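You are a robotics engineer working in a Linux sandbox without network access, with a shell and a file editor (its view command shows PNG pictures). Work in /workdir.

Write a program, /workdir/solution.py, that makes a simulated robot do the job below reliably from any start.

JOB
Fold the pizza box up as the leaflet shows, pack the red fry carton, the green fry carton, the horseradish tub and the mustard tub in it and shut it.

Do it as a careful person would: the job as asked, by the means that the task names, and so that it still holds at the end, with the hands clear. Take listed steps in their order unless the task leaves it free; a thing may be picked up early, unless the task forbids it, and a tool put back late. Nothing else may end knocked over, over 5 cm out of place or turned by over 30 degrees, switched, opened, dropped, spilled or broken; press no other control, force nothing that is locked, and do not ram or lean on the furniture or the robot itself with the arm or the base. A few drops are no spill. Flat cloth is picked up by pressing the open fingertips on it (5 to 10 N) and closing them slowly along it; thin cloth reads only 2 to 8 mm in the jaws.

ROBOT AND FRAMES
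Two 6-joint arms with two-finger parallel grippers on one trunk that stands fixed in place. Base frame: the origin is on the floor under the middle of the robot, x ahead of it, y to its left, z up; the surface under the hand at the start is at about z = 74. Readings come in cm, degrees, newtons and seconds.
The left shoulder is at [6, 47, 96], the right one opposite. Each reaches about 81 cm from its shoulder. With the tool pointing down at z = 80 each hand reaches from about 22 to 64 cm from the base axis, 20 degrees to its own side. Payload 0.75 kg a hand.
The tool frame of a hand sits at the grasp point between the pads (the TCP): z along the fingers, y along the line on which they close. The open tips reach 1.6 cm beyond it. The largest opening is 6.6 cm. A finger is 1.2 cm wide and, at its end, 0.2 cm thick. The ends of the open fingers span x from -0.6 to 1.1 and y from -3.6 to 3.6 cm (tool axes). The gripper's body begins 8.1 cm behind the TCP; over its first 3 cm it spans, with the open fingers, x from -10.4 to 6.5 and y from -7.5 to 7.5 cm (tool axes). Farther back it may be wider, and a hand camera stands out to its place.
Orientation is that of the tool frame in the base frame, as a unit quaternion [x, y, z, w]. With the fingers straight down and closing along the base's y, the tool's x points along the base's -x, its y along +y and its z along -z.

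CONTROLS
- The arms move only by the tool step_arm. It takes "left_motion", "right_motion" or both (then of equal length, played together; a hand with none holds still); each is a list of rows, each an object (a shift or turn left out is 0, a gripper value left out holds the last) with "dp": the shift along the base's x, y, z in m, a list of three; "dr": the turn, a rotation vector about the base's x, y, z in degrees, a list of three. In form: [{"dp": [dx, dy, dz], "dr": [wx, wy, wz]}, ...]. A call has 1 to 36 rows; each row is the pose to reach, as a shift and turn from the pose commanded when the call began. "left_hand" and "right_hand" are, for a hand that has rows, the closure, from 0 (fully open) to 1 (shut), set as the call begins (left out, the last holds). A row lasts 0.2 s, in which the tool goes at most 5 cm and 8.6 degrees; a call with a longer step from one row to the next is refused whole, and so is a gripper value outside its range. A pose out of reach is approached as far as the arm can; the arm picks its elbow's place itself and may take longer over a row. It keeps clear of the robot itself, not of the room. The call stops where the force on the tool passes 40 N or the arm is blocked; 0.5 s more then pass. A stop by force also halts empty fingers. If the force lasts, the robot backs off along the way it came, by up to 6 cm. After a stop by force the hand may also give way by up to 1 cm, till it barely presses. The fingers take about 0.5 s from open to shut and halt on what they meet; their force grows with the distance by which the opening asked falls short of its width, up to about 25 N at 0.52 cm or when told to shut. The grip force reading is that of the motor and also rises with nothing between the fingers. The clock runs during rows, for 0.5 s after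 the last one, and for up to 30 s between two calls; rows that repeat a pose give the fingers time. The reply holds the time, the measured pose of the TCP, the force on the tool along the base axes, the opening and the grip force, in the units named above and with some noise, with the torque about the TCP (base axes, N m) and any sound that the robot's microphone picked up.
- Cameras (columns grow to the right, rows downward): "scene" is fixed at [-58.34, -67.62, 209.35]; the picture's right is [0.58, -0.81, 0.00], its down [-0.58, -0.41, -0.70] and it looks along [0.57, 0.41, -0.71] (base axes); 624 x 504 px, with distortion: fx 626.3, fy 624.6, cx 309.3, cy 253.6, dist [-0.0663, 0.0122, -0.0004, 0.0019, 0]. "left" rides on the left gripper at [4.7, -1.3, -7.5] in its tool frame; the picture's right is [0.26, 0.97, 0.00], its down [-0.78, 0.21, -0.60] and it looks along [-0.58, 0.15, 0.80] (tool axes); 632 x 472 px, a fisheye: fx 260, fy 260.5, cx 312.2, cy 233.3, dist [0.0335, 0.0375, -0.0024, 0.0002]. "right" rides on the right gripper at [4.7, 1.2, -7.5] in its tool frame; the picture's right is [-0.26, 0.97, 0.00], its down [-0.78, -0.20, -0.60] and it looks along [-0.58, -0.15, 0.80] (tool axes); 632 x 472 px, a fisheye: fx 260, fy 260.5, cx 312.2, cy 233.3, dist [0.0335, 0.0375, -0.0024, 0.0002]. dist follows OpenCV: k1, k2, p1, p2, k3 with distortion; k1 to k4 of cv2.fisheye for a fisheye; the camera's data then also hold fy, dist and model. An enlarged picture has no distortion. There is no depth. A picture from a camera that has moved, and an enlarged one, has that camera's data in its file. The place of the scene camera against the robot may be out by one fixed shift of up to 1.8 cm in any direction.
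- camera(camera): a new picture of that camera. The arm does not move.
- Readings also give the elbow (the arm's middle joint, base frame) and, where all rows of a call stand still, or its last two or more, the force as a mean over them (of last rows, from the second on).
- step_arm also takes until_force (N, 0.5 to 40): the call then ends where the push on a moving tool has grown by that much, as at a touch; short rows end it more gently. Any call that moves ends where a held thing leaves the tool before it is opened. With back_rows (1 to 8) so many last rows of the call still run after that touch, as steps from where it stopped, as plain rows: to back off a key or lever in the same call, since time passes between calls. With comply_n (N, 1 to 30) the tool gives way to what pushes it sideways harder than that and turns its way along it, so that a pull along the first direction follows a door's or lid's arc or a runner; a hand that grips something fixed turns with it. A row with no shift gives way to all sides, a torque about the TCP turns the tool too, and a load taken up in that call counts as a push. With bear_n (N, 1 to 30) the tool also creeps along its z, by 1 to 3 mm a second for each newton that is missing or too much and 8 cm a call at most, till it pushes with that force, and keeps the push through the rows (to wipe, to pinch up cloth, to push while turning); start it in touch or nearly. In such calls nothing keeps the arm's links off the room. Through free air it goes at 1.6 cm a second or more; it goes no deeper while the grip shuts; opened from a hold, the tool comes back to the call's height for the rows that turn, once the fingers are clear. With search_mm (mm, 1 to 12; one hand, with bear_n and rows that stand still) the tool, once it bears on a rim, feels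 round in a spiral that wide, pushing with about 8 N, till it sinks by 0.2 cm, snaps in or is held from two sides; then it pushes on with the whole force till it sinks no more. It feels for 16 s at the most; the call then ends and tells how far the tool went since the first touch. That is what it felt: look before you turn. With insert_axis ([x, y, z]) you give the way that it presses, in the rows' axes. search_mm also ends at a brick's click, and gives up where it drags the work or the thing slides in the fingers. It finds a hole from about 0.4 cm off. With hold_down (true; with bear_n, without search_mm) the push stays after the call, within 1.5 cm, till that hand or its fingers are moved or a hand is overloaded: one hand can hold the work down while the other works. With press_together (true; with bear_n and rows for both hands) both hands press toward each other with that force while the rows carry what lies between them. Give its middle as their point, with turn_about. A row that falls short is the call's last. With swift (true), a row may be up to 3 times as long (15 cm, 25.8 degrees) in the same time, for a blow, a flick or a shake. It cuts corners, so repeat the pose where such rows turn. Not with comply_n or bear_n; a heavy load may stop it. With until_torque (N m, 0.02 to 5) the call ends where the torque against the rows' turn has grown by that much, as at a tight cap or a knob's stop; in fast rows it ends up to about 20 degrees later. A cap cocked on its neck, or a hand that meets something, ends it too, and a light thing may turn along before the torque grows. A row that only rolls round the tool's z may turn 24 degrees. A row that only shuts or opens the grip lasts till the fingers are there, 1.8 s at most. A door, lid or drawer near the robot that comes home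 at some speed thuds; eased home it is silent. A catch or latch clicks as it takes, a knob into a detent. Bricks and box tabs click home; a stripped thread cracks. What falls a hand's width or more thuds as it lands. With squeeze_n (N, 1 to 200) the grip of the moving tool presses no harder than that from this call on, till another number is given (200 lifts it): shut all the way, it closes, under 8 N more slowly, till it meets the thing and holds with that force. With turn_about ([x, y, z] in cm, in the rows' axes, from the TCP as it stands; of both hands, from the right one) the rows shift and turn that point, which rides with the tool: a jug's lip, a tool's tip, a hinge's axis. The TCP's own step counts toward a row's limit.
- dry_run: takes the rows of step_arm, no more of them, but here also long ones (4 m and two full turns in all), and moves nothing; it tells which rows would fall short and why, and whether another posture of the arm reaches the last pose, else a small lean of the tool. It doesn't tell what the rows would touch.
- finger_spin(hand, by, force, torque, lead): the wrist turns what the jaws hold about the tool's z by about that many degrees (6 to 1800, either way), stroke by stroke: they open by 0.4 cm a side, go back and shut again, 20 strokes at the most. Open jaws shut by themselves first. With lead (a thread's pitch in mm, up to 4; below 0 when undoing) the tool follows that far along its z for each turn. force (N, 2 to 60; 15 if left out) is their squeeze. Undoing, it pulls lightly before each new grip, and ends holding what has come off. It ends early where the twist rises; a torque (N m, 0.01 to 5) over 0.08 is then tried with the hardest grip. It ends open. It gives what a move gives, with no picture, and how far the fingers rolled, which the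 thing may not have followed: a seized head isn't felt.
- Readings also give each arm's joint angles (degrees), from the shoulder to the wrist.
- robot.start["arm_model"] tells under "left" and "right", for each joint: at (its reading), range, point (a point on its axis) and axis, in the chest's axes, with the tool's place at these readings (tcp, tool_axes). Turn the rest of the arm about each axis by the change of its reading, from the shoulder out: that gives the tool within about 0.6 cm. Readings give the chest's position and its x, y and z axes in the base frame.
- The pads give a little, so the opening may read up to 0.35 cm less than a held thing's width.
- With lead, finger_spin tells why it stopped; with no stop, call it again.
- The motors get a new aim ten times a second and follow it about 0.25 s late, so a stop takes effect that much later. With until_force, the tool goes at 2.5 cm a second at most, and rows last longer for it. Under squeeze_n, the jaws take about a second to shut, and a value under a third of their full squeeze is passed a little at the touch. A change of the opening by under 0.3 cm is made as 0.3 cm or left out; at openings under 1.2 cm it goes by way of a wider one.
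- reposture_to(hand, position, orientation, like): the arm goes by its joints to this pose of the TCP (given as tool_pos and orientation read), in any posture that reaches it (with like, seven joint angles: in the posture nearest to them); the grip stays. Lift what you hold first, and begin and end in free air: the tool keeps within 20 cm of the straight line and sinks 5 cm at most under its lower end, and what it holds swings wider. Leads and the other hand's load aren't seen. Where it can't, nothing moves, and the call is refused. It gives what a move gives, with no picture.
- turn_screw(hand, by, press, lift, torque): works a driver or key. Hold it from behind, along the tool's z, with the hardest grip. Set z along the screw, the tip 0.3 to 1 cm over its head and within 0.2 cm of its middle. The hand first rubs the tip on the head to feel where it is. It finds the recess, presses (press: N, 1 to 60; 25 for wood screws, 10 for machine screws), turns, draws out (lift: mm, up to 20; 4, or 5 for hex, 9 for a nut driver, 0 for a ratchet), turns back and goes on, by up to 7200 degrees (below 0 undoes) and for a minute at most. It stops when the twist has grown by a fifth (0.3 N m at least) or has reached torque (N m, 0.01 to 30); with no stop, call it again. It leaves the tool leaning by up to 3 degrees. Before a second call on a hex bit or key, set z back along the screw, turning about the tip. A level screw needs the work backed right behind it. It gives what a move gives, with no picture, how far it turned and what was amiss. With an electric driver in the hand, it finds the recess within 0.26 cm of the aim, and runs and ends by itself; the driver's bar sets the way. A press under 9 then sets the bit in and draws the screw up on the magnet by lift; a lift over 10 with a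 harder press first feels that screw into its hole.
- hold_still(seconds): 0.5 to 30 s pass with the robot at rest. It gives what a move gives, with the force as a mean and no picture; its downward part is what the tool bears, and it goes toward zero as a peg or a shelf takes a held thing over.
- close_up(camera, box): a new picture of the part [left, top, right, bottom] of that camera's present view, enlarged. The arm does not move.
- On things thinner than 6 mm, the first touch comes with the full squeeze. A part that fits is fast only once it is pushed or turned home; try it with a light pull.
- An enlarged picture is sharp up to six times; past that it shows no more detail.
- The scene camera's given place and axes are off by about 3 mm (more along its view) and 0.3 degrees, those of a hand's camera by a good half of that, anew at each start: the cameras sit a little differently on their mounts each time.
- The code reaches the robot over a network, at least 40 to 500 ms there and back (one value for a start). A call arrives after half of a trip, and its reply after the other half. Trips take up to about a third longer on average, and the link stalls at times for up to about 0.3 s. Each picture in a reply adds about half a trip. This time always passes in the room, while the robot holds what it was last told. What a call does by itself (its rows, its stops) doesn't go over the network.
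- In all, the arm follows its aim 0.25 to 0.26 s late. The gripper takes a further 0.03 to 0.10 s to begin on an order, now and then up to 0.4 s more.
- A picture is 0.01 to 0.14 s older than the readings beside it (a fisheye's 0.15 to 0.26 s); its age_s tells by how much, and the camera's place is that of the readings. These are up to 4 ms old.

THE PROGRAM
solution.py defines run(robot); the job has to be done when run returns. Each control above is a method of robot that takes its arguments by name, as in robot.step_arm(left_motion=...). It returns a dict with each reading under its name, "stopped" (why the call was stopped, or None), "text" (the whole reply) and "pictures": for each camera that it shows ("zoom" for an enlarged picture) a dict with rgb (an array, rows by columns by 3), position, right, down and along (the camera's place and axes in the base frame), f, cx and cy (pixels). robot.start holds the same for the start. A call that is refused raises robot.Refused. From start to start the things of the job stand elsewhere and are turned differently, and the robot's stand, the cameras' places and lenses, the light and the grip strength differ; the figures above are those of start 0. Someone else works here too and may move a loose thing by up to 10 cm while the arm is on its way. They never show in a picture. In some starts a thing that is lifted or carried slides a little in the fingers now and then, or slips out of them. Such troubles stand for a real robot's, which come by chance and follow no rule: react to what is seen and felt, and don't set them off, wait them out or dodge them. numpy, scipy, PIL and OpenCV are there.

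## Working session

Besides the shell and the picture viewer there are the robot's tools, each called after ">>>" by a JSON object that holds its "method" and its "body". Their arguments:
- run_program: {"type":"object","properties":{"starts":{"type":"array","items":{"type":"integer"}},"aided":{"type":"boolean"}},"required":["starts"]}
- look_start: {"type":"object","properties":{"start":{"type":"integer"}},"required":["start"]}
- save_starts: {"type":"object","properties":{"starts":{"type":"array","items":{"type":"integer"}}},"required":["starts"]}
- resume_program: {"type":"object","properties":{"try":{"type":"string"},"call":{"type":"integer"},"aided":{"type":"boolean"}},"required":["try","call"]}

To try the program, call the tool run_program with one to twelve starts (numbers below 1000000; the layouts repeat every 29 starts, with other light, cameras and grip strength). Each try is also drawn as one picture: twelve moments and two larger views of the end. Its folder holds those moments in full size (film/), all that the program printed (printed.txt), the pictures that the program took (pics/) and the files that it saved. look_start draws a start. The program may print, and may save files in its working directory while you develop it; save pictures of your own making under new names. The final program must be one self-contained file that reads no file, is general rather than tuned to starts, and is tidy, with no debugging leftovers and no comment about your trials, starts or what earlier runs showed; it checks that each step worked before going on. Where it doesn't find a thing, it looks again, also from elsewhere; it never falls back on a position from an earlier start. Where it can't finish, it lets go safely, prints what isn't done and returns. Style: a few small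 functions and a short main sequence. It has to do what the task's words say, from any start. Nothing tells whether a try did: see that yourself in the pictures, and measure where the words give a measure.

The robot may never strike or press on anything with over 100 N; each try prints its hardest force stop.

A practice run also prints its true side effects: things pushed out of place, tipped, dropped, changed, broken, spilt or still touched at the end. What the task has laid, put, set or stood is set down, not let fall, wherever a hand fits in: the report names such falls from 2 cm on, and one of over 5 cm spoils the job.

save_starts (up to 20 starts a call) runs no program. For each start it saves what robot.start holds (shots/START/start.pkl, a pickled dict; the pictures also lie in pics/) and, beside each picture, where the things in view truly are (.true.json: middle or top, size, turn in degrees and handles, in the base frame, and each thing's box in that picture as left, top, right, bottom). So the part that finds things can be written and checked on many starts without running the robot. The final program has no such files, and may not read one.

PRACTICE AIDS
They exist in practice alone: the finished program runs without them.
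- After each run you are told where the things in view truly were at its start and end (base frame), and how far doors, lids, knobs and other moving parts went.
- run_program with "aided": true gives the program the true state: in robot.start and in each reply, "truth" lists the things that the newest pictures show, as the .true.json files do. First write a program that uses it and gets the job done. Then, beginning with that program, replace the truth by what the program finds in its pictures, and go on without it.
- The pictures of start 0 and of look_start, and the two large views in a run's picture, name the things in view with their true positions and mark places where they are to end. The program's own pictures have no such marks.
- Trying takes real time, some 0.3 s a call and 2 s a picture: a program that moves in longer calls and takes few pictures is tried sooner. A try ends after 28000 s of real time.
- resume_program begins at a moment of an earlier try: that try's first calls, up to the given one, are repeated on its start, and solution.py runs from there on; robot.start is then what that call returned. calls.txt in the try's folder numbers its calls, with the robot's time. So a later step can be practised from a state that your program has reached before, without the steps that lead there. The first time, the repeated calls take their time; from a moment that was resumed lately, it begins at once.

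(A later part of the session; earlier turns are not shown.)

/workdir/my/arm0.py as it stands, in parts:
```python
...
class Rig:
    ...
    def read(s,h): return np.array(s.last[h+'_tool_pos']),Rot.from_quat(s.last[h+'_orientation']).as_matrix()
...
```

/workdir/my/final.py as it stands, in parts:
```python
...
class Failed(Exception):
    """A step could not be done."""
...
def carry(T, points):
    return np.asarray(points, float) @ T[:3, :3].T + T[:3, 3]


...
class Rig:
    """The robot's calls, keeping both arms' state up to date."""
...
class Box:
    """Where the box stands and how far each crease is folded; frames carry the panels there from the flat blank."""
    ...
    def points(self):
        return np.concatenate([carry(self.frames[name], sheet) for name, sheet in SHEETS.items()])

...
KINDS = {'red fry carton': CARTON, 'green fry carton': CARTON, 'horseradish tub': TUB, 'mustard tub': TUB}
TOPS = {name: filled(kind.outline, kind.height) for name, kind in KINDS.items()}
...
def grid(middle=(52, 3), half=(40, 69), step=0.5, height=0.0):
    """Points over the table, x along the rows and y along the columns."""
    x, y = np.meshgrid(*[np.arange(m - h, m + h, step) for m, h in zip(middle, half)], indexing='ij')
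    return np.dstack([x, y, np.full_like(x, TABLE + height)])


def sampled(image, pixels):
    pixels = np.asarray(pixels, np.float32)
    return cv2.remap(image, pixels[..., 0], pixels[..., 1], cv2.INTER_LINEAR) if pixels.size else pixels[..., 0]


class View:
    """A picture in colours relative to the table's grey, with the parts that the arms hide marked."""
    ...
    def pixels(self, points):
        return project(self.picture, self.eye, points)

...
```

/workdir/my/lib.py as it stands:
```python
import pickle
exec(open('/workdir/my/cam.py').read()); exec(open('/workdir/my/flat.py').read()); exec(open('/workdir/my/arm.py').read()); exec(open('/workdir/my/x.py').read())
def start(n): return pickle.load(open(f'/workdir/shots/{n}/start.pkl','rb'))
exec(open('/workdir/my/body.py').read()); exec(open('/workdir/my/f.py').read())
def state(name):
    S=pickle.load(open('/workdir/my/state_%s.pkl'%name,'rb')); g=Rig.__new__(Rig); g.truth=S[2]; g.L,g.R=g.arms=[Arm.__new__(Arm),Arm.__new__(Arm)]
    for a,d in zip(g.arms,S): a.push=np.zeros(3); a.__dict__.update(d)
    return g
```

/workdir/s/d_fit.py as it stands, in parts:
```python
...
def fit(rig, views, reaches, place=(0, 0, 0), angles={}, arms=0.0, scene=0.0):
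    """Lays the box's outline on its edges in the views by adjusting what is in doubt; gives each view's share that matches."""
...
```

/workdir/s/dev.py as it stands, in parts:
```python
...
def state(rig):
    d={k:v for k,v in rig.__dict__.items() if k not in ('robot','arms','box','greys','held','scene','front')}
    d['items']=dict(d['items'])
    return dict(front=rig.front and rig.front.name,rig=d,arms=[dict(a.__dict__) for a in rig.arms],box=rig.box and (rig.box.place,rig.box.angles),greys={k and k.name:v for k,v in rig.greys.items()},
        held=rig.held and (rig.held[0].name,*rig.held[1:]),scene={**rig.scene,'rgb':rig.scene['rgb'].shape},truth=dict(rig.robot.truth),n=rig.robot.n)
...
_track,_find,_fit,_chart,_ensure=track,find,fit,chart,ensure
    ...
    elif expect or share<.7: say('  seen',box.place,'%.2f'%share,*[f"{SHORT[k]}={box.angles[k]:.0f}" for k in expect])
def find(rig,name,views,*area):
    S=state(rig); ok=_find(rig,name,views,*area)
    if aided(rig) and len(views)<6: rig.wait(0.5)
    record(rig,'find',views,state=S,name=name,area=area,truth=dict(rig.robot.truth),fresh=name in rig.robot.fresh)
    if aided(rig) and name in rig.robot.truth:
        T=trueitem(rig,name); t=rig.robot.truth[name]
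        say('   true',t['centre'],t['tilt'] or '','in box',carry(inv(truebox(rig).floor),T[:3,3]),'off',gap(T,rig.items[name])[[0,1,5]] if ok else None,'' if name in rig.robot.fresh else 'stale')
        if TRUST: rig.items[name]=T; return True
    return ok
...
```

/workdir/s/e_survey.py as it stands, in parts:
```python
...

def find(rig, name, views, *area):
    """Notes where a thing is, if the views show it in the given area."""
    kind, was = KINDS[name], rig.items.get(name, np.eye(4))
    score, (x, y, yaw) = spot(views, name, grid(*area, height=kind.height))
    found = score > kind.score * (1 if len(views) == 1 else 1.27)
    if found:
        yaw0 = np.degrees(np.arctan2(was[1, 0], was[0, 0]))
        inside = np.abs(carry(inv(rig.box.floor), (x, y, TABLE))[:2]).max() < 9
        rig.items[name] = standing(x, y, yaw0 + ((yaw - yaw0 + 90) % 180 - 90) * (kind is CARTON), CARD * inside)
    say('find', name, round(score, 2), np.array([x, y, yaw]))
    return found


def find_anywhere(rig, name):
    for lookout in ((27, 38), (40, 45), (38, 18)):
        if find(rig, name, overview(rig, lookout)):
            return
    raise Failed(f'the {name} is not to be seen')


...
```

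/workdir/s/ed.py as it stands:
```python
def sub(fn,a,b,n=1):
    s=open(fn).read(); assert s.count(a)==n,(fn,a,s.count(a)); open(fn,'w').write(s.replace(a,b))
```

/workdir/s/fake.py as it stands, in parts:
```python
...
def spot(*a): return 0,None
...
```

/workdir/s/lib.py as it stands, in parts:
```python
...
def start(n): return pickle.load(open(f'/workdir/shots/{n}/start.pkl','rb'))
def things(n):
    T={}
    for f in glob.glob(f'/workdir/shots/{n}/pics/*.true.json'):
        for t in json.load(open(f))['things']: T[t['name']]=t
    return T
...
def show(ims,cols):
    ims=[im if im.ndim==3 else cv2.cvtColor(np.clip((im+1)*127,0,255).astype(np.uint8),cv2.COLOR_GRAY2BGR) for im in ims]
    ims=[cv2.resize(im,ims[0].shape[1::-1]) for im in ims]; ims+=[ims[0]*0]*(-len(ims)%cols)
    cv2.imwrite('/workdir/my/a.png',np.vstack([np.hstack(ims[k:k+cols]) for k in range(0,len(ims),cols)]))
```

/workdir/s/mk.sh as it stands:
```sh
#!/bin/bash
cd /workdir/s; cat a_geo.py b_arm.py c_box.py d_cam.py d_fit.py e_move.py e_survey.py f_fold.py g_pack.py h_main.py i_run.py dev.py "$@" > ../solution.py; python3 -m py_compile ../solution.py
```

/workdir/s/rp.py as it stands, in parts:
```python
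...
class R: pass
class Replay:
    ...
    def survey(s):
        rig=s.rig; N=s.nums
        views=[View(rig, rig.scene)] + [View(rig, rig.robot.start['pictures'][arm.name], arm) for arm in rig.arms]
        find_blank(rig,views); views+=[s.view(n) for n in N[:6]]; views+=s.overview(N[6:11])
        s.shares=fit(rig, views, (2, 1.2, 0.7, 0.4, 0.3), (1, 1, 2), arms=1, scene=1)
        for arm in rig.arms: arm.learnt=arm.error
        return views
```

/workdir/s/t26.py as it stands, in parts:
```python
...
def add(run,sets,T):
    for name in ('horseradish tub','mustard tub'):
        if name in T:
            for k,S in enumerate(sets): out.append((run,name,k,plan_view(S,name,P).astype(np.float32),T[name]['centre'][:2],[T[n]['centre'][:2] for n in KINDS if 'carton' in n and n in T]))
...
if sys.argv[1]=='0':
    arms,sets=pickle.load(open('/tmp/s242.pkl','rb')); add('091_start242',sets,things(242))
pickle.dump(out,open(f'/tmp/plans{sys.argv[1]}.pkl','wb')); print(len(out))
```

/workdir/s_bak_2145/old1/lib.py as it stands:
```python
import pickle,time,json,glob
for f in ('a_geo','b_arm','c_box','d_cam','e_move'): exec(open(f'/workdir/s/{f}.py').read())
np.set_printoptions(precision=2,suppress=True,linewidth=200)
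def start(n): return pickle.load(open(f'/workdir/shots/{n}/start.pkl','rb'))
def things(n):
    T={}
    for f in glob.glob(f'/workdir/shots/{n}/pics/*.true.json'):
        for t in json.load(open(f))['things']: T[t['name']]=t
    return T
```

```bash
cd /workdir/s; python3 - <<'E'
from ed import sub
sub('e_survey.py' if 'def find_anywhere' in open('e_survey.py').read() else 'd_fit.py','''def find(rig, name, views, *area):
    """Notes where a thing is, if the views show it in the given area."""''','''def find(rig, name, views, *area, bar=1.27):
    """Notes where a thing is, if the views show it in the given area; a wide search in several views has a higher bar."""''')
sub('e_survey.py','(1 if len(views) == 1 else 1.27)','(1 if len(views) == 1 else bar)')
sub('e_survey.py','''    for lookout in ((27, 38), (40, 45), (38, 18)):
        if find(rig, name, overview(rig, lookout)):
            return
    raise Failed(f'the {name} is not to be seen')
''','''    """Looks over the table from one place after another; what none shows clearly, all the views together may show."""
    views = []
    for lookout in ((27, 38), (40, 45), (38, 18)):
        latest = overview(rig, lookout)
        if find(rig, name, latest):
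            return
        views += latest
    if not find(rig, name, views, bar=1.08):
        raise Failed(f'the {name} is not to be seen')
''')
sub('dev.py','''def find(rig,name,views,*area):
    S=state(rig); ok=_find(rig,name,views,*area)''','''def find(rig,name,views,*area,**k):
    S=state(rig); ok=_find(rig,name,views,*area,**k)''')
E
cat > t28.py <<'E'
exec(open('rp.py').read())
P=Replay('091_start242'); V=P.survey(); rig=P.rig; say=print; find=_find
sets=iter([P.overview(P.nums[k:k+4]) for k in (11,15,19)])
overview=lambda *a: next(sets)
find_anywhere(rig,'mustard tub'); print(rig.items)
for n in list(KINDS)[:3]: find(rig,n,V)
_chart(rig,V); print(rig.edge,len(rig.fixed),len(rig.barred))
__name__='m'; sys.argv=['x']
s=3.2; im=np.full((int(82*s),int(140*s),3),255,np.uint8)
Q=lambda p:(int((70-p[1])*s),int((92-p[0])*s))
for pts,c in ((rig.barred,(200,200,200)),(rig.fixed,(90,90,90)),(rig.box.points(),(40,90,140)),*[(carry(T,TOPS[n]),(0,0,255)) for n,T in rig.items.items()]):
    for p in pts: cv2.circle(im,Q(p),1,c,-1)
ends=[]
for f in sorted(glob.glob('/workdir/runs/091_start*/film.png')):
    a=cv2.imread(f)[600:1000,70:570]; cv2.putText(a,f.split('/')[-2][-3:],(5,390),0,1,(255,255,255),2); ends.append(a)
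show([cv2.resize(a,(480,384)) for a in ends]+[cv2.resize(im,(480,384))],4)
E
python3 t28.py
```

```text
find mustard tub 0.68 [61.5 28.5  0. ]
find mustard tub 0.63 [61.5 28.   0. ]
find mustard tub 0.63 [61. 28.  0.]
find mustard tub 0.68 [61.5 28.   0. ]
{'mustard tub': array([[ 1. ,  0. ,  0. , 61.5],
       [ 0. ,  1. ,  0. , 28. ],
       [ 0. ,  0. ,  1. , 74. ],
       [ 0. ,  0. ,  0. ,  1. ]])}
find red fry carton 0.84 [ 46.5 -33.5  22. ]
find green fry carton 0.85 [ 64. -25. 124.]
find horseradish tub 0.8 [37.5 39.5  0. ]
27.5 1009 4486
```

View /workdir/my/a.png

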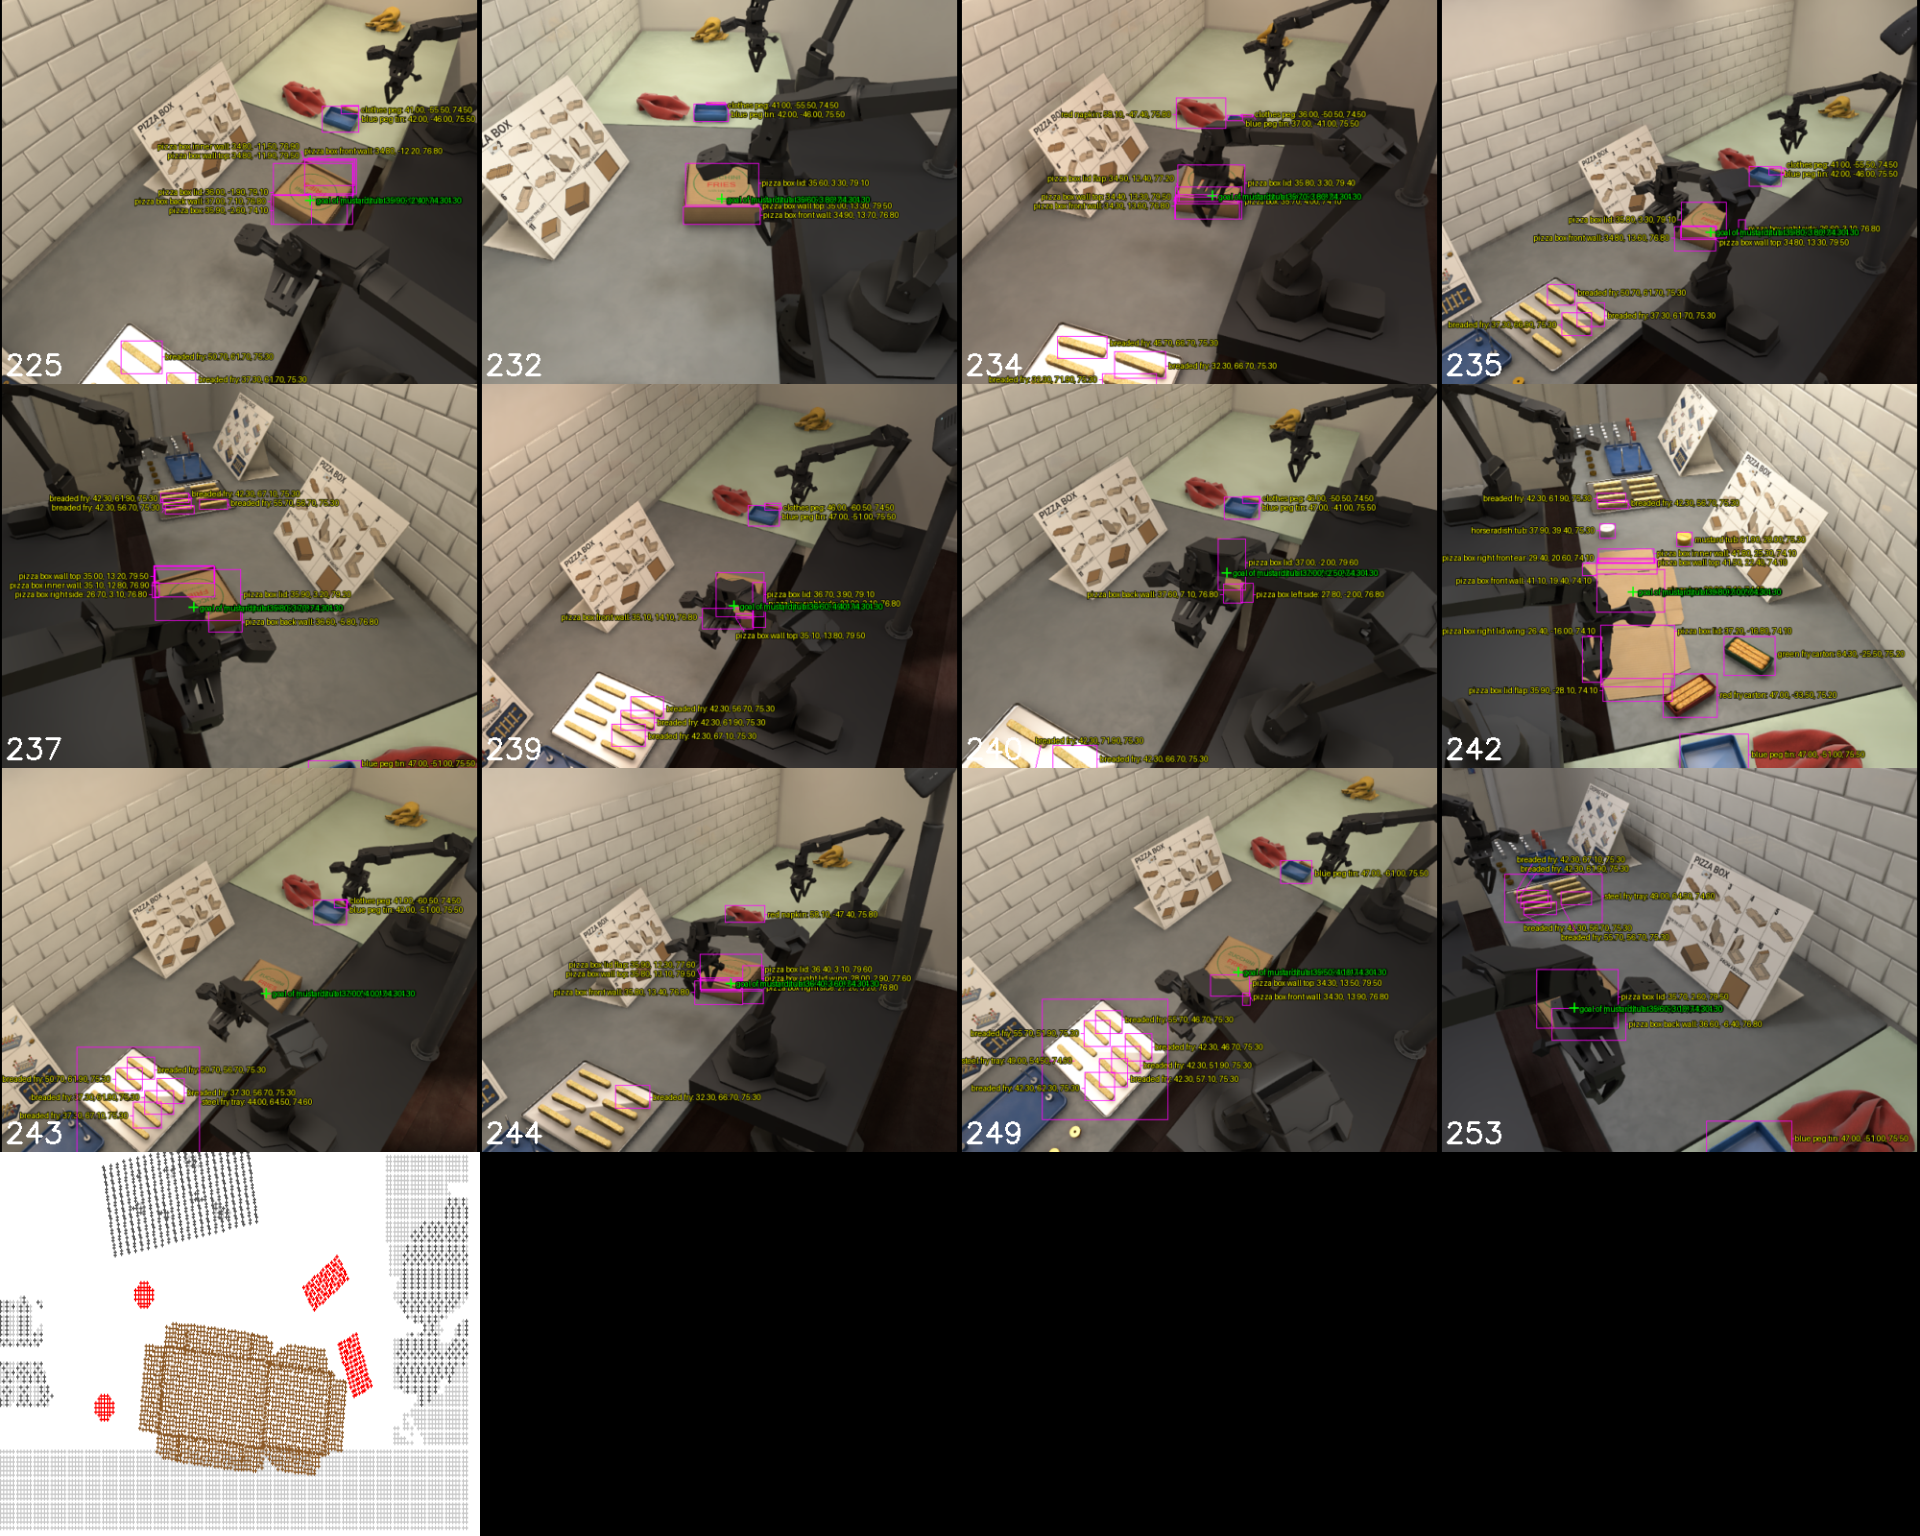

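>>> {"method": "save_starts", "body": {"starts": [260,261,262,263,264,265,266,267,268,269,270,271,272,273,274,275,276,277,278,279]}}

```text
shots/260: start.pkl, pics/000_scene.true.json, pics/000_right.true.json, pics/000_left.true.json
shots/261: start.pkl, pics/000_scene.true.json, pics/000_right.true.json, pics/000_left.true.json
shots/262: start.pkl, pics/000_scene.true.json, pics/000_right.true.json, pics/000_left.true.json
shots/263: start.pkl, pics/000_scene.true.json, pics/000_right.true.json, pics/000_left.true.json
shots/264: start.pkl, pics/000_scene.true.json, pics/000_right.true.json, pics/000_left.true.json
shots/265: start.pkl, pics/000_scene.true.json, pics/000_right.true.json, pics/000_left.true.json
shots/266: start.pkl, pics/000_scene.true.json, pics/000_right.true.json, pics/000_left.true.json
shots/267: start.pkl, pics/000_scene.true.json, pics/000_right.true.json, pics/000_left.true.json
shots/268: start.pkl, pics/000_scene.true.json, pics/000_right.true.json, pics/000_left.true.json
shots/269: start.pkl, pics/000_scene.true.json, pics/000_right.true.json, pics/000_left.true.json
shots/270: start.pkl, pics/000_scene.true.json, pics/000_right.true.json, pics/000_left.true.json
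shots/271: start.pkl, pics/000_scene.true.json, pics/000_right.true.json, pics/000_left.true.json
shots/272: start.pkl, pics/000_scene.true.json, pics/000_right.true.json, pics/000_left.true.json
shots/273: start.pkl, pics/000_scene.true.json, pics/000_right.true.json, pics/000_left.true.json
shots/274: start.pkl, pics/000_scene.true.json, pics/000_right.true.json, pics/000_left.true.json
shots/275: start.pkl, pics/000_scene.true.json, pics/000_right.true.json, pics/000_left.true.json
shots/276: start.pkl, pics/000_scene.true.json, pics/000_right.true.json, pics/000_left.true.json
shots/277: start.pkl, pics/000_scene.true.json, pics/000_right.true.json, pics/000_left.true.json
shots/278: start.pkl, pics/000_scene.true.json, pics/000_right.true.json, pics/000_left.true.json
shots/279: start.pkl, pics/000_scene.true.json, pics/000_right.true.json, pics/000_left.true.json
```

>>> {"method": "save_starts", "body": {"starts": [280,281,282,283,284,285,286,287,288,289,290,291,292,293,294,295,296,297,298,299]}}

```text
shots/280: start.pkl, pics/000_scene.true.json, pics/000_right.true.json, pics/000_left.true.json
shots/281: start.pkl, pics/000_scene.true.json, pics/000_right.true.json, pics/000_left.true.json
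shots/282: start.pkl, pics/000_scene.true.json, pics/000_right.true.json, pics/000_left.true.json
shots/283: start.pkl, pics/000_scene.true.json, pics/000_right.true.json, pics/000_left.true.json
shots/284: start.pkl, pics/000_scene.true.json, pics/000_right.true.json, pics/000_left.true.json
shots/285: start.pkl, pics/000_scene.true.json, pics/000_right.true.json, pics/000_left.true.json
shots/286: start.pkl, pics/000_scene.true.json, pics/000_right.true.json, pics/000_left.true.json
shots/287: start.pkl, pics/000_scene.true.json, pics/000_right.true.json, pics/000_left.true.json
shots/288: start.pkl, pics/000_scene.true.json, pics/000_right.true.json, pics/000_left.true.json
shots/289: start.pkl, pics/000_scene.true.json, pics/000_right.true.json, pics/000_left.true.json
shots/290: start.pkl, pics/000_scene.true.json, pics/000_right.true.json, pics/000_left.true.json
shots/291: start.pkl, pics/000_scene.true.json, pics/000_right.true.json, pics/000_left.true.json
shots/292: start.pkl, pics/000_scene.true.json, pics/000_right.true.json, pics/000_left.true.json
shots/293: start.pkl, pics/000_scene.true.json, pics/000_right.true.json, pics/000_left.true.json
shots/294: start.pkl, pics/000_scene.true.json, pics/000_right.true.json, pics/000_left.true.json
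shots/295: start.pkl, pics/000_scene.true.json, pics/000_right.true.json, pics/000_left.true.json
shots/296: start.pkl, pics/000_scene.true.json, pics/000_right.true.json, pics/000_left.true.json
shots/297: start.pkl, pics/000_scene.true.json, pics/000_right.true.json, pics/000_left.true.json
shots/298: start.pkl, pics/000_scene.true.json, pics/000_right.true.json, pics/000_left.true.json
shots/299: start.pkl, pics/000_scene.true.json, pics/000_right.true.json, pics/000_left.true.json
```

```bash
cd /workdir/s; cat > t29.py <<'E'
exec(open('rp.py').read())
for n in map(int,sys.argv[1:]):
    robot=R(); robot.start=start(n); rig=Rig(robot); T=things(n); b=T['pizza box']
    V=[View(rig, rig.scene)] + [View(rig, robot.start['pictures'][arm.name], arm) for arm in rig.arms]
    rig.box=Box((*b['centre'][:2],b['yaw']))
    sh=fit(rig, V, (4, 3, 2, 1.2, 0.7, 0.4), (1, 1, 2), arms=1, scene=1)
    pts=rig.box.points()[::7]; out=[]
    for v in V:
        p=v.pixels(pts)[None]; ok=sampled(v.seen,p)>.9
        out.append('g%3.0f w%.2f l%+.2f'%(np.exp(rig.greys[v.arm][1]),np.median(sampled(v.warmth,p)[ok]),np.median(sampled(v.light,p)[ok])))
    sc=[]
    for name,k in KINDS.items():
        if name not in T: sc.append(' -- '); continue
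        sc.append('%.2f'%max(spot([v],name,grid(T[name]['centre'][:2],(9,9),.3,k.height))[0] for v in V))
    print(n,'L%2d'%(n%29),sh.round(2),' | '.join(out),'||',*sc,flush=True)
E
export OMP_NUM_THREADS=1 OPENBLAS_NUM_THREADS=1; time (echo 242 211 $(seq 260 299) | xargs -n21 -P2 python3 t29.py | sort -n)
```

```text
211 L 8 [0.94 0.91 0.88] g118 w0.45 l+0.19 | g137 w0.44 l+0.10 | g117 w0.43 l+0.19 || 0.92 0.93 0.91 0.85
242 L10 [0.93 0.87 0.87] g155 w0.42 l+0.04 | g159 w0.41 l+0.06 | g154 w0.41 l+0.11 || 0.91 0.90 0.80 0.67
260 L28 [0.94 0.87 0.91] g118 w0.44 l+0.19 | g169 w0.43 l+0.10 | g117 w0.43 l+0.22 || 0.91 0.62 0.94 0.76
261 L 0 [0.94 0.93 0.9 ] g110 w0.44 l+0.12 | g133 w0.44 l+0.09 | g113 w0.44 l+0.17 || 0.92 0.55 0.97 0.95
262 L 1 [0.92 0.92 0.89] g140 w0.42 l+0.15 | g177 w0.39 l+0.15 | g119 w0.43 l+0.19 || 0.88 0.86 0.91 0.79
263 L 2 [0.92 0.91 0.93] g138 w0.44 l+0.10 | g142 w0.44 l+0.09 | g123 w0.43 l+0.21 || 0.85 0.63 0.89 0.91
264 L 3 [0.83 0.91 0.81] g115 w0.43 l+0.13 | g125 w0.43 l+0.12 | g138 w0.43 l+0.13 || 0.63 0.86 0.93 0.81
265 L 4 [0.95 0.65 0.94] g115 w0.44 l+0.19 | g115 w0.44 l+0.18 | g138 w0.43 l+0.18 || 0.68 0.91 0.93 0.96
266 L 5 [0.9  0.72 0.92] g126 w0.44 l+0.09 | g126 w0.44 l+0.05 | g115 w0.44 l+0.19 || 0.66 0.90 0.91 0.90
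267 L 6 [0.91 0.92 0.92] g143 w0.41 l+0.18 | g180 w0.41 l+0.12 | g145 w0.41 l+0.16 || 0.90 0.90 0.84 0.87
268 L 7 [0.81 0.86 0.81] g122 w0.44 l+0.09 | g122 w0.44 l+0.09 | g126 w0.43 l+0.19 || 0.31 0.87 0.96 0.91
269 L 8 [0.9  0.95 0.92] g126 w0.42 l+0.17 | g162 w0.39 l+0.13 | g150 w0.41 l+0.12 || 0.66 0.89 0.88 0.73
270 L 9 [0.84 0.87 0.93] g114 w0.45 l+0.09 | g146 w0.43 l+0.06 | g110 w0.46 l+0.24 || 0.46 0.67 0.89 0.78
271 L10 [0.95 0.91 0.92] g115 w0.44 l+0.12 | g136 w0.43 l+0.08 | g141 w0.43 l+0.14 || 0.91 0.92 0.91 0.79
272 L11 [0.94 0.84 0.93] g127 w0.43 l+0.09 | g141 w0.44 l+0.12 | g136 w0.41 l+0.14 || 0.73 0.88 0.94 0.89
273 L12 [0.85 0.86 0.91] g146 w0.42 l+0.03 | g143 w0.42 l+0.09 | g125 w0.42 l+0.15 || 0.90 0.37 0.90 0.95
274 L13 [0.88 0.79 0.85] g148 w0.43 l+0.11 | g192 w0.35 l+0.08 | g131 w0.41 l+0.14 || 0.87 0.88 0.87 0.87
275 L14 [0.83 0.81 0.9 ] g 97 w0.44 l+0.12 | g129 w0.44 l+0.08 | g127 w0.43 l+0.12 || 0.85 0.89 0.91 0.89
276 L15 [0.94 0.71 0.9 ] g135 w0.42 l+0.12 | g159 w0.41 l+0.10 | g121 w0.43 l+0.20 || 0.76 0.89 0.90 0.81
277 L16 [0.89 0.91 0.88] g108 w0.44 l+0.20 | g147 w0.44 l+0.10 | g118 w0.43 l+0.23 || 0.88 0.88 0.91 0.92
278 L17 [0.9  0.91 0.92] g122 w0.43 l+0.10 | g147 w0.43 l+0.13 | g120 w0.45 l+0.19 || 0.84 0.53 0.95 0.82
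279 L18 [0.93 0.9  0.92] g112 w0.44 l+0.17 | g123 w0.44 l+0.18 | g125 w0.42 l+0.18 || 0.88 0.79 0.93 0.94
280 L19 [0.94 0.9  0.9 ] g110 w0.45 l+0.14 | g161 w0.44 l+0.09 | g124 w0.42 l+0.16 || 0.85 0.86 0.97 0.89
281 L20 [0.78 0.91 0.86] g124 w0.44 l+0.06 | g140 w0.43 l+0.08 | g130 w0.43 l+0.15 || 0.85 0.89 0.91 0.91
282 L21 [0.87 0.87 0.89] g134 w0.43 l+0.14 | g165 w0.37 l+0.12 | g144 w0.42 l+0.19 || 0.91 0.90 0.90 0.84
283 L22 [0.95 0.9  0.92] g124 w0.44 l+0.10 | g167 w0.38 l+0.17 | g128 w0.43 l+0.13 || 0.65 0.60 0.96 0.80
284 L23 [0.83 0.86 0.88] g111 w0.44 l+0.18 | g140 w0.44 l+0.11 | g130 w0.44 l+0.21 || 0.81 0.49 0.97 0.89
285 L24 [0.95 0.9  0.94] g109 w0.45 l+0.11 | g129 w0.44 l+0.07 | g127 w0.43 l+0.14 || 0.90 0.89 0.97 0.85
286 L25 [0.93 0.86 0.92] g123 w0.44 l+0.16 | g147 w0.44 l+0.06 | g119 w0.44 l+0.22 || 0.86 0.91 1.01 0.82
287 L26 [0.94 0.91 0.93] g118 w0.43 l+0.21 | g170 w0.42 l+0.16 | g127 w0.41 l+0.24 || 0.92 0.91 0.84 0.92
288 L27 [0.95 0.93 0.95] g101 w0.46 l+0.12 | g160 w0.43 l+0.09 | g116 w0.44 l+0.15 || 0.90 0.91 0.88 0.69
289 L28 [0.93 0.86 0.92] g115 w0.44 l+0.20 | g156 w0.43 l+0.06 | g144 w0.42 l+0.16 || 0.88 0.90 0.92 0.76
290 L 0 [0.94 0.93 0.89] g110 w0.45 l+0.11 | g124 w0.44 l+0.13 | g112 w0.44 l+0.12 || 0.82 0.54 0.96 0.91
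291 L 1 [0.93 0.91 0.91] g128 w0.45 l+0.08 | g167 w0.41 l+0.11 | g121 w0.42 l+0.17 || 0.88 0.37 0.89 0.82
292 L 2 [0.94 0.81 0.92] g128 w0.42 l+0.17 | g127 w0.43 l+0.15 | g120 w0.41 l+0.17 || 0.87 0.71 0.89 0.95
293 L 3 [0.76 0.68 0.88] g131 w0.42 l+0.13 | g187 w0.38 l+0.10 | g139 w0.42 l+0.19 || 0.83 0.88 0.93 0.85
294 L 4 [0.94 0.84 0.92] g111 w0.44 l+0.19 | g130 w0.43 l+0.14 | g127 w0.44 l+0.20 || 0.91 0.90 0.90 0.95
295 L 5 [0.89 0.73 0.92] g115 w0.43 l+0.15 | g125 w0.44 l+0.11 | g132 w0.42 l+0.21 || 0.83 0.89 0.94 0.95
296 L 6 [0.89 0.89 0.89] g130 w0.42 l+0.18 | g150 w0.43 l+0.14 | g135 w0.41 l+0.16 || 0.77 0.61 0.99 0.86
297 L 7 [0.78 0.85 0.91] g112 w0.45 l+0.10 | g137 w0.45 l+0.07 | g121 w0.45 l+0.16 || 0.86 0.67 0.94 0.91
298 L 8 [0.95 0.93 0.84] g101 w0.45 l+0.21 | g124 w0.46 l+0.15 | g116 w0.43 l+0.16 || 0.79 0.90 0.95 0.93
299 L 9 [0.87 0.87 0.95] g104 w0.46 l+0.14 | g129 w0.44 l+0.10 | g133 w0.44 l+0.17 || 0.88 0.90 0.92 0.53
real	1m43.593s
user	3m20.273s
sys	0m0.503s
```

```bash
cd /workdir/s; python3 final.py /workdir/solution.py; cp ../solution.py ../my/final_v3.py; diff ../my/final_v2.py ../my/final_v3.py; python3 -c "import ast;ast.parse(open('/workdir/solution.py').read())"; wc -l ../solution.py
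```

```text
1774 lines; over 140: 0 max 139
longest functions [(37, 'raise_side'), (28, 'transfer'), (27, 'fit'), (26, 'travel'), (25, 'pry'), (25, 'play'), (24, 'track'), (23, 'push_ear')]
923,924c923,924
< def find(rig, name, views, *area):
<     """Notes where a thing is, if the views show it in the given area."""
---
> def find(rig, name, views, *area, bar=1.27):
>     """Notes where a thing is, if the views show it in the given area; a wide search in several views has a higher bar."""
927c927
<     found = score > kind.score * (1 if len(views) == 1 else 1.27)
---
>     found = score > kind.score * (1 if len(views) == 1 else bar)
935a936,937
>     """Looks over the table from one place after another; what none shows clearly, all the views together may show."""
>     views = []
937c939,940
<         if find(rig, name, overview(rig, lookout)):
---
>         latest = overview(rig, lookout)
>         if find(rig, name, latest):
939c942,944
<     raise Failed(f'the {name} is not to be seen')
---
>         views += latest
>     if not find(rig, name, views, bar=1.08):
>         raise Failed(f'the {name} is not to be seen')
1773 ../solution.py
```

>>> {"method": "run_program", "body": {"starts": [242,274,293,267,269,283,288,299,275,282,262,280], "aided": false}}

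```text
start 242: the program ran to its end; ended at 991 s after 511 calls; force stops 0; side effects: none; picture: runs/095_start242/film.png
truly, at the start (base frame, cm): pizza box middle [39.8, 7.1, 74.1], turned 174.0 degrees; red fry carton middle [47.0, -33.5, 75.2], turned -67.0 degrees; pizza box inside top [39.8, 7.0, 74.3], turned 174.0 degrees; green fry carton middle [64.3, -25.5, 75.2], turned -145.0 degrees; horseradish tub middle [37.9, 39.4, 75.3], turned 161.0 degrees; mustard tub middle [61.9, 28.0, 75.3], turned 138.0 degrees; pizza box front wall middle [41.1, 19.4, 74.1], turned to -0.0 degrees (shut 90.0, open 0.0); pizza box wall top middle [41.5, 22.4, 74.1], turned to -0.0 degrees (shut 90.0, open 0.0); pizza box right front ear middle [29.4, 20.6, 74.1], turned to -0.0 degrees (shut 90.0, open 0.0); pizza box inner wall middle [41.8, 25.3, 74.1], turned to -0.0 degrees (shut 90.0, open 0.0); pizza box back wall middle [38.4, -5.1, 74.1], turned to -0.0 degrees (shut 90.0, open 0.0); pizza box lid middle [37.2, -16.8, 74.1], turned to 0.0 degrees (shut 90.0, open 0.0); pizza box right back ear middle [26.7, -3.8, 74.1], turned to 0.0 degrees (shut 90.0, open 0.0); pizza box right lid wing middle [26.4, -16.0, 74.1], turned to 0.0 degrees (shut 90.0, open 0.0); pizza box right side middle [28.0, 8.4, 74.1], turned to -0.0 degrees (shut 90.0, open 0.0); pizza box left lid wing middle [47.9, -18.4, 74.1], turned to 0.0 degrees (shut 90.0, open 0.0)
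truly, at the end (base frame, cm): pizza box middle [36.1, 3.4, 74.1], turned -176.0 degrees; pizza box inside top [36.1, 3.2, 74.3], turned -176.0 degrees; pizza box wall top middle [35.4, 12.7, 79.5], turned to 81.7 degrees (shut 90.0, open 0.0); pizza box right front ear middle [29.2, 12.2, 76.8], turned to 89.6 degrees (shut 90.0, open 0.0); blue peg tin middle [47.0, -51.0, 75.5], turned -90.0 degrees; breaded fry middle [42.3, 56.7, 75.3], turned -93.0 degrees; pizza box front wall middle [35.4, 13.0, 76.8], turned to 89.5 degrees (shut 90.0, open 0.0); pizza box inner wall middle [35.4, 12.3, 76.9], turned to 97.5 degrees (shut 90.0, open 0.0); pizza box lid flap middle [35.5, 11.9, 76.6], turned to 85.6 degrees (shut 90.0, open 0.0); pizza box left front ear middle [41.6, 13.2, 76.8], turned to 89.6 degrees (shut 90.0, open 0.0); breaded fry middle [42.3, 61.9, 75.3], turned -89.0 degrees; pizza box right back ear middle [30.6, -6.4, 76.8], turned to 89.7 degrees (shut 90.0, open 0.0); pizza box back wall middle [36.9, -6.4, 76.8], turned to 87.8 degrees (shut 90.0, open 0.0); breaded fry middle [42.3, 67.1, 75.3], turned -92.0 degrees; pizza box lid middle [36.2, 2.7, 79.1], turned to 94.2 degrees (shut 90.0, open 0.0); pizza box right side middle [27.0, 2.7, 76.8], turned to 89.6 degrees (shut 90.0, open 0.0)
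truly, parts that move: pizza box front wall turns from 90 (shut) to 0 (open) degrees: -0 at the start, -0.2 to 90.4 on the way, 89.5 at the end; pizza box wall top turns from 90 (shut) to 0 (open) degrees: -0 at the start, -0.1 to 96.9 on the way, 81.7 at the end; pizza box right front ear turns from 90 (shut) to 0 (open) degrees: -0 at the start, -60.1 to 151.1 on the way, 89.6 at the end; pizza box inner wall turns from 90 (shut) to 0 (open) degrees: -0 at the start, -0 to 109.3 on the way, 97.5 at the end; pizza box back wall turns from 90 (shut) to 0 (open) degrees: -0 at the start, -0.5 to 90.8 on the way, 87.8 at the end; pizza box lid turns from 90 (shut) to 0 (open) degrees: 0 at the start, -12 to 94.2 on the way, 94.2 at the end; pizza box right back ear turns from 90 (shut) to 0 (open) degrees: 0 at the start, -60 to 172 on the way, 89.7 at the end; pizza box right lid wing turns from 90 (shut) to 0 (open) degrees: 0 at the start, 0 to 172 on the way, 97.2 at the end

start 274: the program ran to its end; ended at 1089 s after 540 calls; force stops 0; side effects: none; picture: runs/095_start274/film.png
truly, at the start (base frame, cm): pizza box middle [46.8, 12.1, 74.1], turned 171.0 degrees; red fry carton middle [43.5, -29.1, 75.2], turned 83.0 degrees; pizza box inside top [46.8, 12.0, 74.3], turned 171.0 degrees; green fry carton middle [69.4, -28.6, 75.2], turned -107.0 degrees; horseradish tub middle [46.9, 40.8, 75.3], turned -55.0 degrees; mustard tub middle [64.1, 49.0, 75.3], turned 19.0 degrees; pizza box right lid wing middle [32.5, -10.5, 74.1], turned to 0.0 degrees (shut 90.0, open 0.0); pizza box lid middle [43.2, -11.7, 74.1], turned to 0.0 degrees (shut 90.0, open 0.0); pizza box right back ear middle [33.3, 1.8, 74.1], turned to 0.0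 degrees (shut 90.0, open 0.0); pizza box back wall middle [45.0, -0.1, 74.1], turned to -0.0 degrees (shut 90.0, open 0.0); pizza box lid flap middle [41.5, -22.9, 74.1], turned to 0.0 degrees (shut 90.0, open 0.0); pizza box left lid wing middle [53.8, -13.7, 74.1], turned to 0.0 degrees (shut 90.0, open 0.0); pizza box right side middle [35.1, 13.9, 74.1], turned to -0.0 degrees (shut 90.0, open 0.0); pizza box left back ear middle [56.6, -1.7, 74.1], turned to 0.0 degrees (shut 90.0, open 0.0); pizza box right front ear middle [37.0, 26.0, 74.1], turned to -0.0 degrees (shut 90.0, open 0.0); pizza box front wall middle [48.6, 24.3, 74.1], turned to -0.0 degrees (shut 90.0, open 0.0)
truly, at the end (base frame, cm): pizza box middle [39.3, 1.9, 74.1], turned -177.0 degrees; pizza box inside top [39.3, 1.8, 74.3], turned -177.0 degrees; pizza box right front ear middle [32.6, 11.0, 76.8], turned to 89.6 degrees (shut 90.0, open 0.0); pizza box wall top middle [38.9, 11.3, 79.5], turned to 80.1 degrees (shut 90.0, open 0.0); blue peg tin middle [52.0, -46.0, 75.5], turned -90.0 degrees; pizza box front wall middle [38.9, 11.6, 76.8], turned to 89.6 degrees (shut 90.0, open 0.0); pizza box inner wall middle [38.9, 10.9, 77.0], turned to 99.0 degrees (shut 90.0, open 0.0); pizza box lid flap middle [38.9, 10.4, 76.6], turned to 85.6 degrees (shut 90.0, open 0.0); pizza box right back ear middle [33.5, -7.7, 76.8], turned to 89.8 degrees (shut 90.0, open 0.0); clothes peg middle [51.0, -55.5, 74.5], turned -90.0 degrees; breaded fry middle [47.3, 61.7, 75.3], turned -93.0 degrees; pizza box back wall middle [39.8, -7.8, 76.8], turned to 87.8 degrees (shut 90.0, open 0.0); pizza box right side middle [30.1, 1.5, 76.8], turned to 89.6 degrees (shut 90.0, open 0.0); pizza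 box right lid wing middle [30.9, 1.1, 77.0], turned to 98.0 degrees (shut 90.0, open 0.0); breaded fry middle [47.3, 66.9, 75.3], turned -89.0 degrees; pizza box lid middle [39.3, 1.2, 79.1], turned to 94.3 degrees (shut 90.0, open 0.0)
truly, parts that move: pizza box right lid wing turns from 90 (shut) to 0 (open) degrees: 0 at the start, 0 to 172 on the way, 98 at the end; pizza box lid turns from 90 (shut) to 0 (open) degrees: 0 at the start, -7.5 to 94.3 on the way, 94.3 at the end; pizza box right back ear turns from 90 (shut) to 0 (open) degrees: 0 at the start, -54.6 to 172 on the way, 89.8 at the end; pizza box back wall turns from 90 (shut) to 0 (open) degrees: -0 at the start, -0 to 90.8 on the way, 87.8 at the end; pizza box lid flap turns from 90 (shut) to 0 (open) degrees: 0 at the start, -22.2 to 114.6 on the way, 85.6 at the end; pizza box left lid wing turns from 90 (shut) to 0 (open) degrees: 0 at the start, 0 to 172 on the way, 98.2 at the end; pizza box right side turns from 90 (shut) to 0 (open) degrees: -0 at the start, -0 to 153.6 on the way, 89.6 at the end; pizza box left back ear turns from 90 (shut) to 0 (open) degrees: 0 at the start, -24.4 to 172 on the way, 89.8 at the end

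start 293: the program ran to its end; ended at 1296 s after 584 calls; force stops 2, the hardest at 41 N; side effects: none; picture: runs/095_start293/film.png
truly, at the start (base frame, cm): pizza box middle [37.3, 16.7, 74.1], turned 163.0 degrees; red fry carton middle [32.6, -28.2, 75.2], turned -12.0 degrees; pizza box inside top [37.2, 16.5, 74.3], turned 163.0 degrees; green fry carton middle [70.9, -26.2, 75.2], turned 141.0 degrees; horseradish tub middle [69.6, 35.2, 75.3], turned -70.0 degrees; mustard tub middle [57.7, 44.4, 75.3], turned -173.0 degrees; breaded fry middle [37.3, 77.3, 75.3], turned -88.0 degrees; breaded fry middle [37.3, 72.1, 75.3], turned -92.0 degrees; breaded fry middle [37.3, 66.9, 75.3], turned -89.0 degrees; pizza box lid middle [30.3, -6.4, 74.1], turned to -0.0 degrees (shut 90.0, open 0.0); pizza box left lid wing middle [40.5, -9.9, 74.1], turned to 0.0 degrees (shut 90.0, open 0.0); breaded fry middle [37.3, 61.7, 75.3], turned -93.0 degrees; pizza box back wall middle [33.7, 4.9, 74.1], turned to -0.0 degrees (shut 90.0, open 0.0); pizza box left back ear middle [45.0, 1.5, 74.1], turned to 0.0 degrees (shut 90.0, open 0.0); steel fry tray middle [44.0, 69.5, 74.6], turned -90.0 degrees; pizza box lid flap middle [27.0, -17.2, 74.1], turned to 0.0 degrees (shut 90.0, open 0.0)
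truly, at the end (base frame, cm): pizza box middle [35.5, 3.3, 74.1], turned -170.0 degrees; pizza box inside top [35.5, 3.1, 74.3], turned -170.0 degrees; blue peg tin middle [42.0, -46.0, 75.5], turned -90.0 degrees; clothes peg middle [41.0, -55.5, 74.5], turned -90.0 degrees; pizza box wall top middle [33.8, 12.5, 79.5], turned to 80.4 degrees (shut 90.0, open 0.0); pizza box front wall middle [33.8, 12.8, 76.8], turned to 89.5 degrees (shut 90.0, open 0.0); breaded fry middle [37.3, 61.7, 75.3], turned -93.0 degrees; pizza box inner wall middle [33.9, 12.1, 77.0], turned to 98.7 degrees (shut 90.0, open 0.0); pizza box right front ear middle [27.7, 11.4, 76.8], turned to 89.6 degrees (shut 90.0, open 0.0); pizza box lid flap middle [34.0, 11.7, 76.6], turned to 86.0 degrees (shut 90.0, open 0.0); pizza box right back ear middle [31.0, -7.0, 76.8], turned to 89.5 degrees (shut 90.0, open 0.0); breaded fry middle [37.3, 66.9, 75.3], turned -89.0 degrees; pizza box back wall middle [37.2, -6.3, 76.8], turned to 88.1 degrees (shut 90.0, open 0.0); breaded fry middle [50.7, 61.7, 75.3], turned -89.0 degrees; pizza box lid middle [35.6, 2.6, 79.1], turned to 93.9 degrees (shut 90.0, open 0.0); breaded fry middle [37.3, 72.1, 75.3], turned -92.0 degrees
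truly, parts that move: pizza box lid turns from 90 (shut) to 0 (open) degrees: -0 at the start, -12.5 to 93.9 on the way, 93.9 at the end; pizza box left lid wing turns from 90 (shut) to 0 (open) degrees: 0 at the start, 0 to 172 on the way, 98.1 at the end; pizza box back wall turns from 90 (shut) to 0 (open) degrees: -0 at the start, -0 to 90.8 on the way, 88.1 at the end; pizza box left back ear turns from 90 (shut) to 0 (open) degrees: 0 at the start, -31.4 to 171.8 on the way, 89.5 at the end; pizza box lid flap turns from 90 (shut) to 0 (open) degrees: 0 at the start, -17.8 to 120.1 on the way, 86 at the end; pizza box right front ear turns from 90 (shut) to 0 (open) degrees: -0 at the start, -61.3 to 152.2 on the way, 89.6 at the end; pizza box front wall turns from 90 (shut) to 0 (open) degrees: -0 at the start, -0.2 to 90.5 on the way, 89.5 at the end; pizza box right side turns from 90 (shut) to 0 (open) degrees: 0 at the start, 0 to 155.6 on the way, 89.6 at the end

start 267: the program ran to its end; ended at 1157 s after 613 calls; force stops 0; side effects: none; picture: runs/095_start267/film.png
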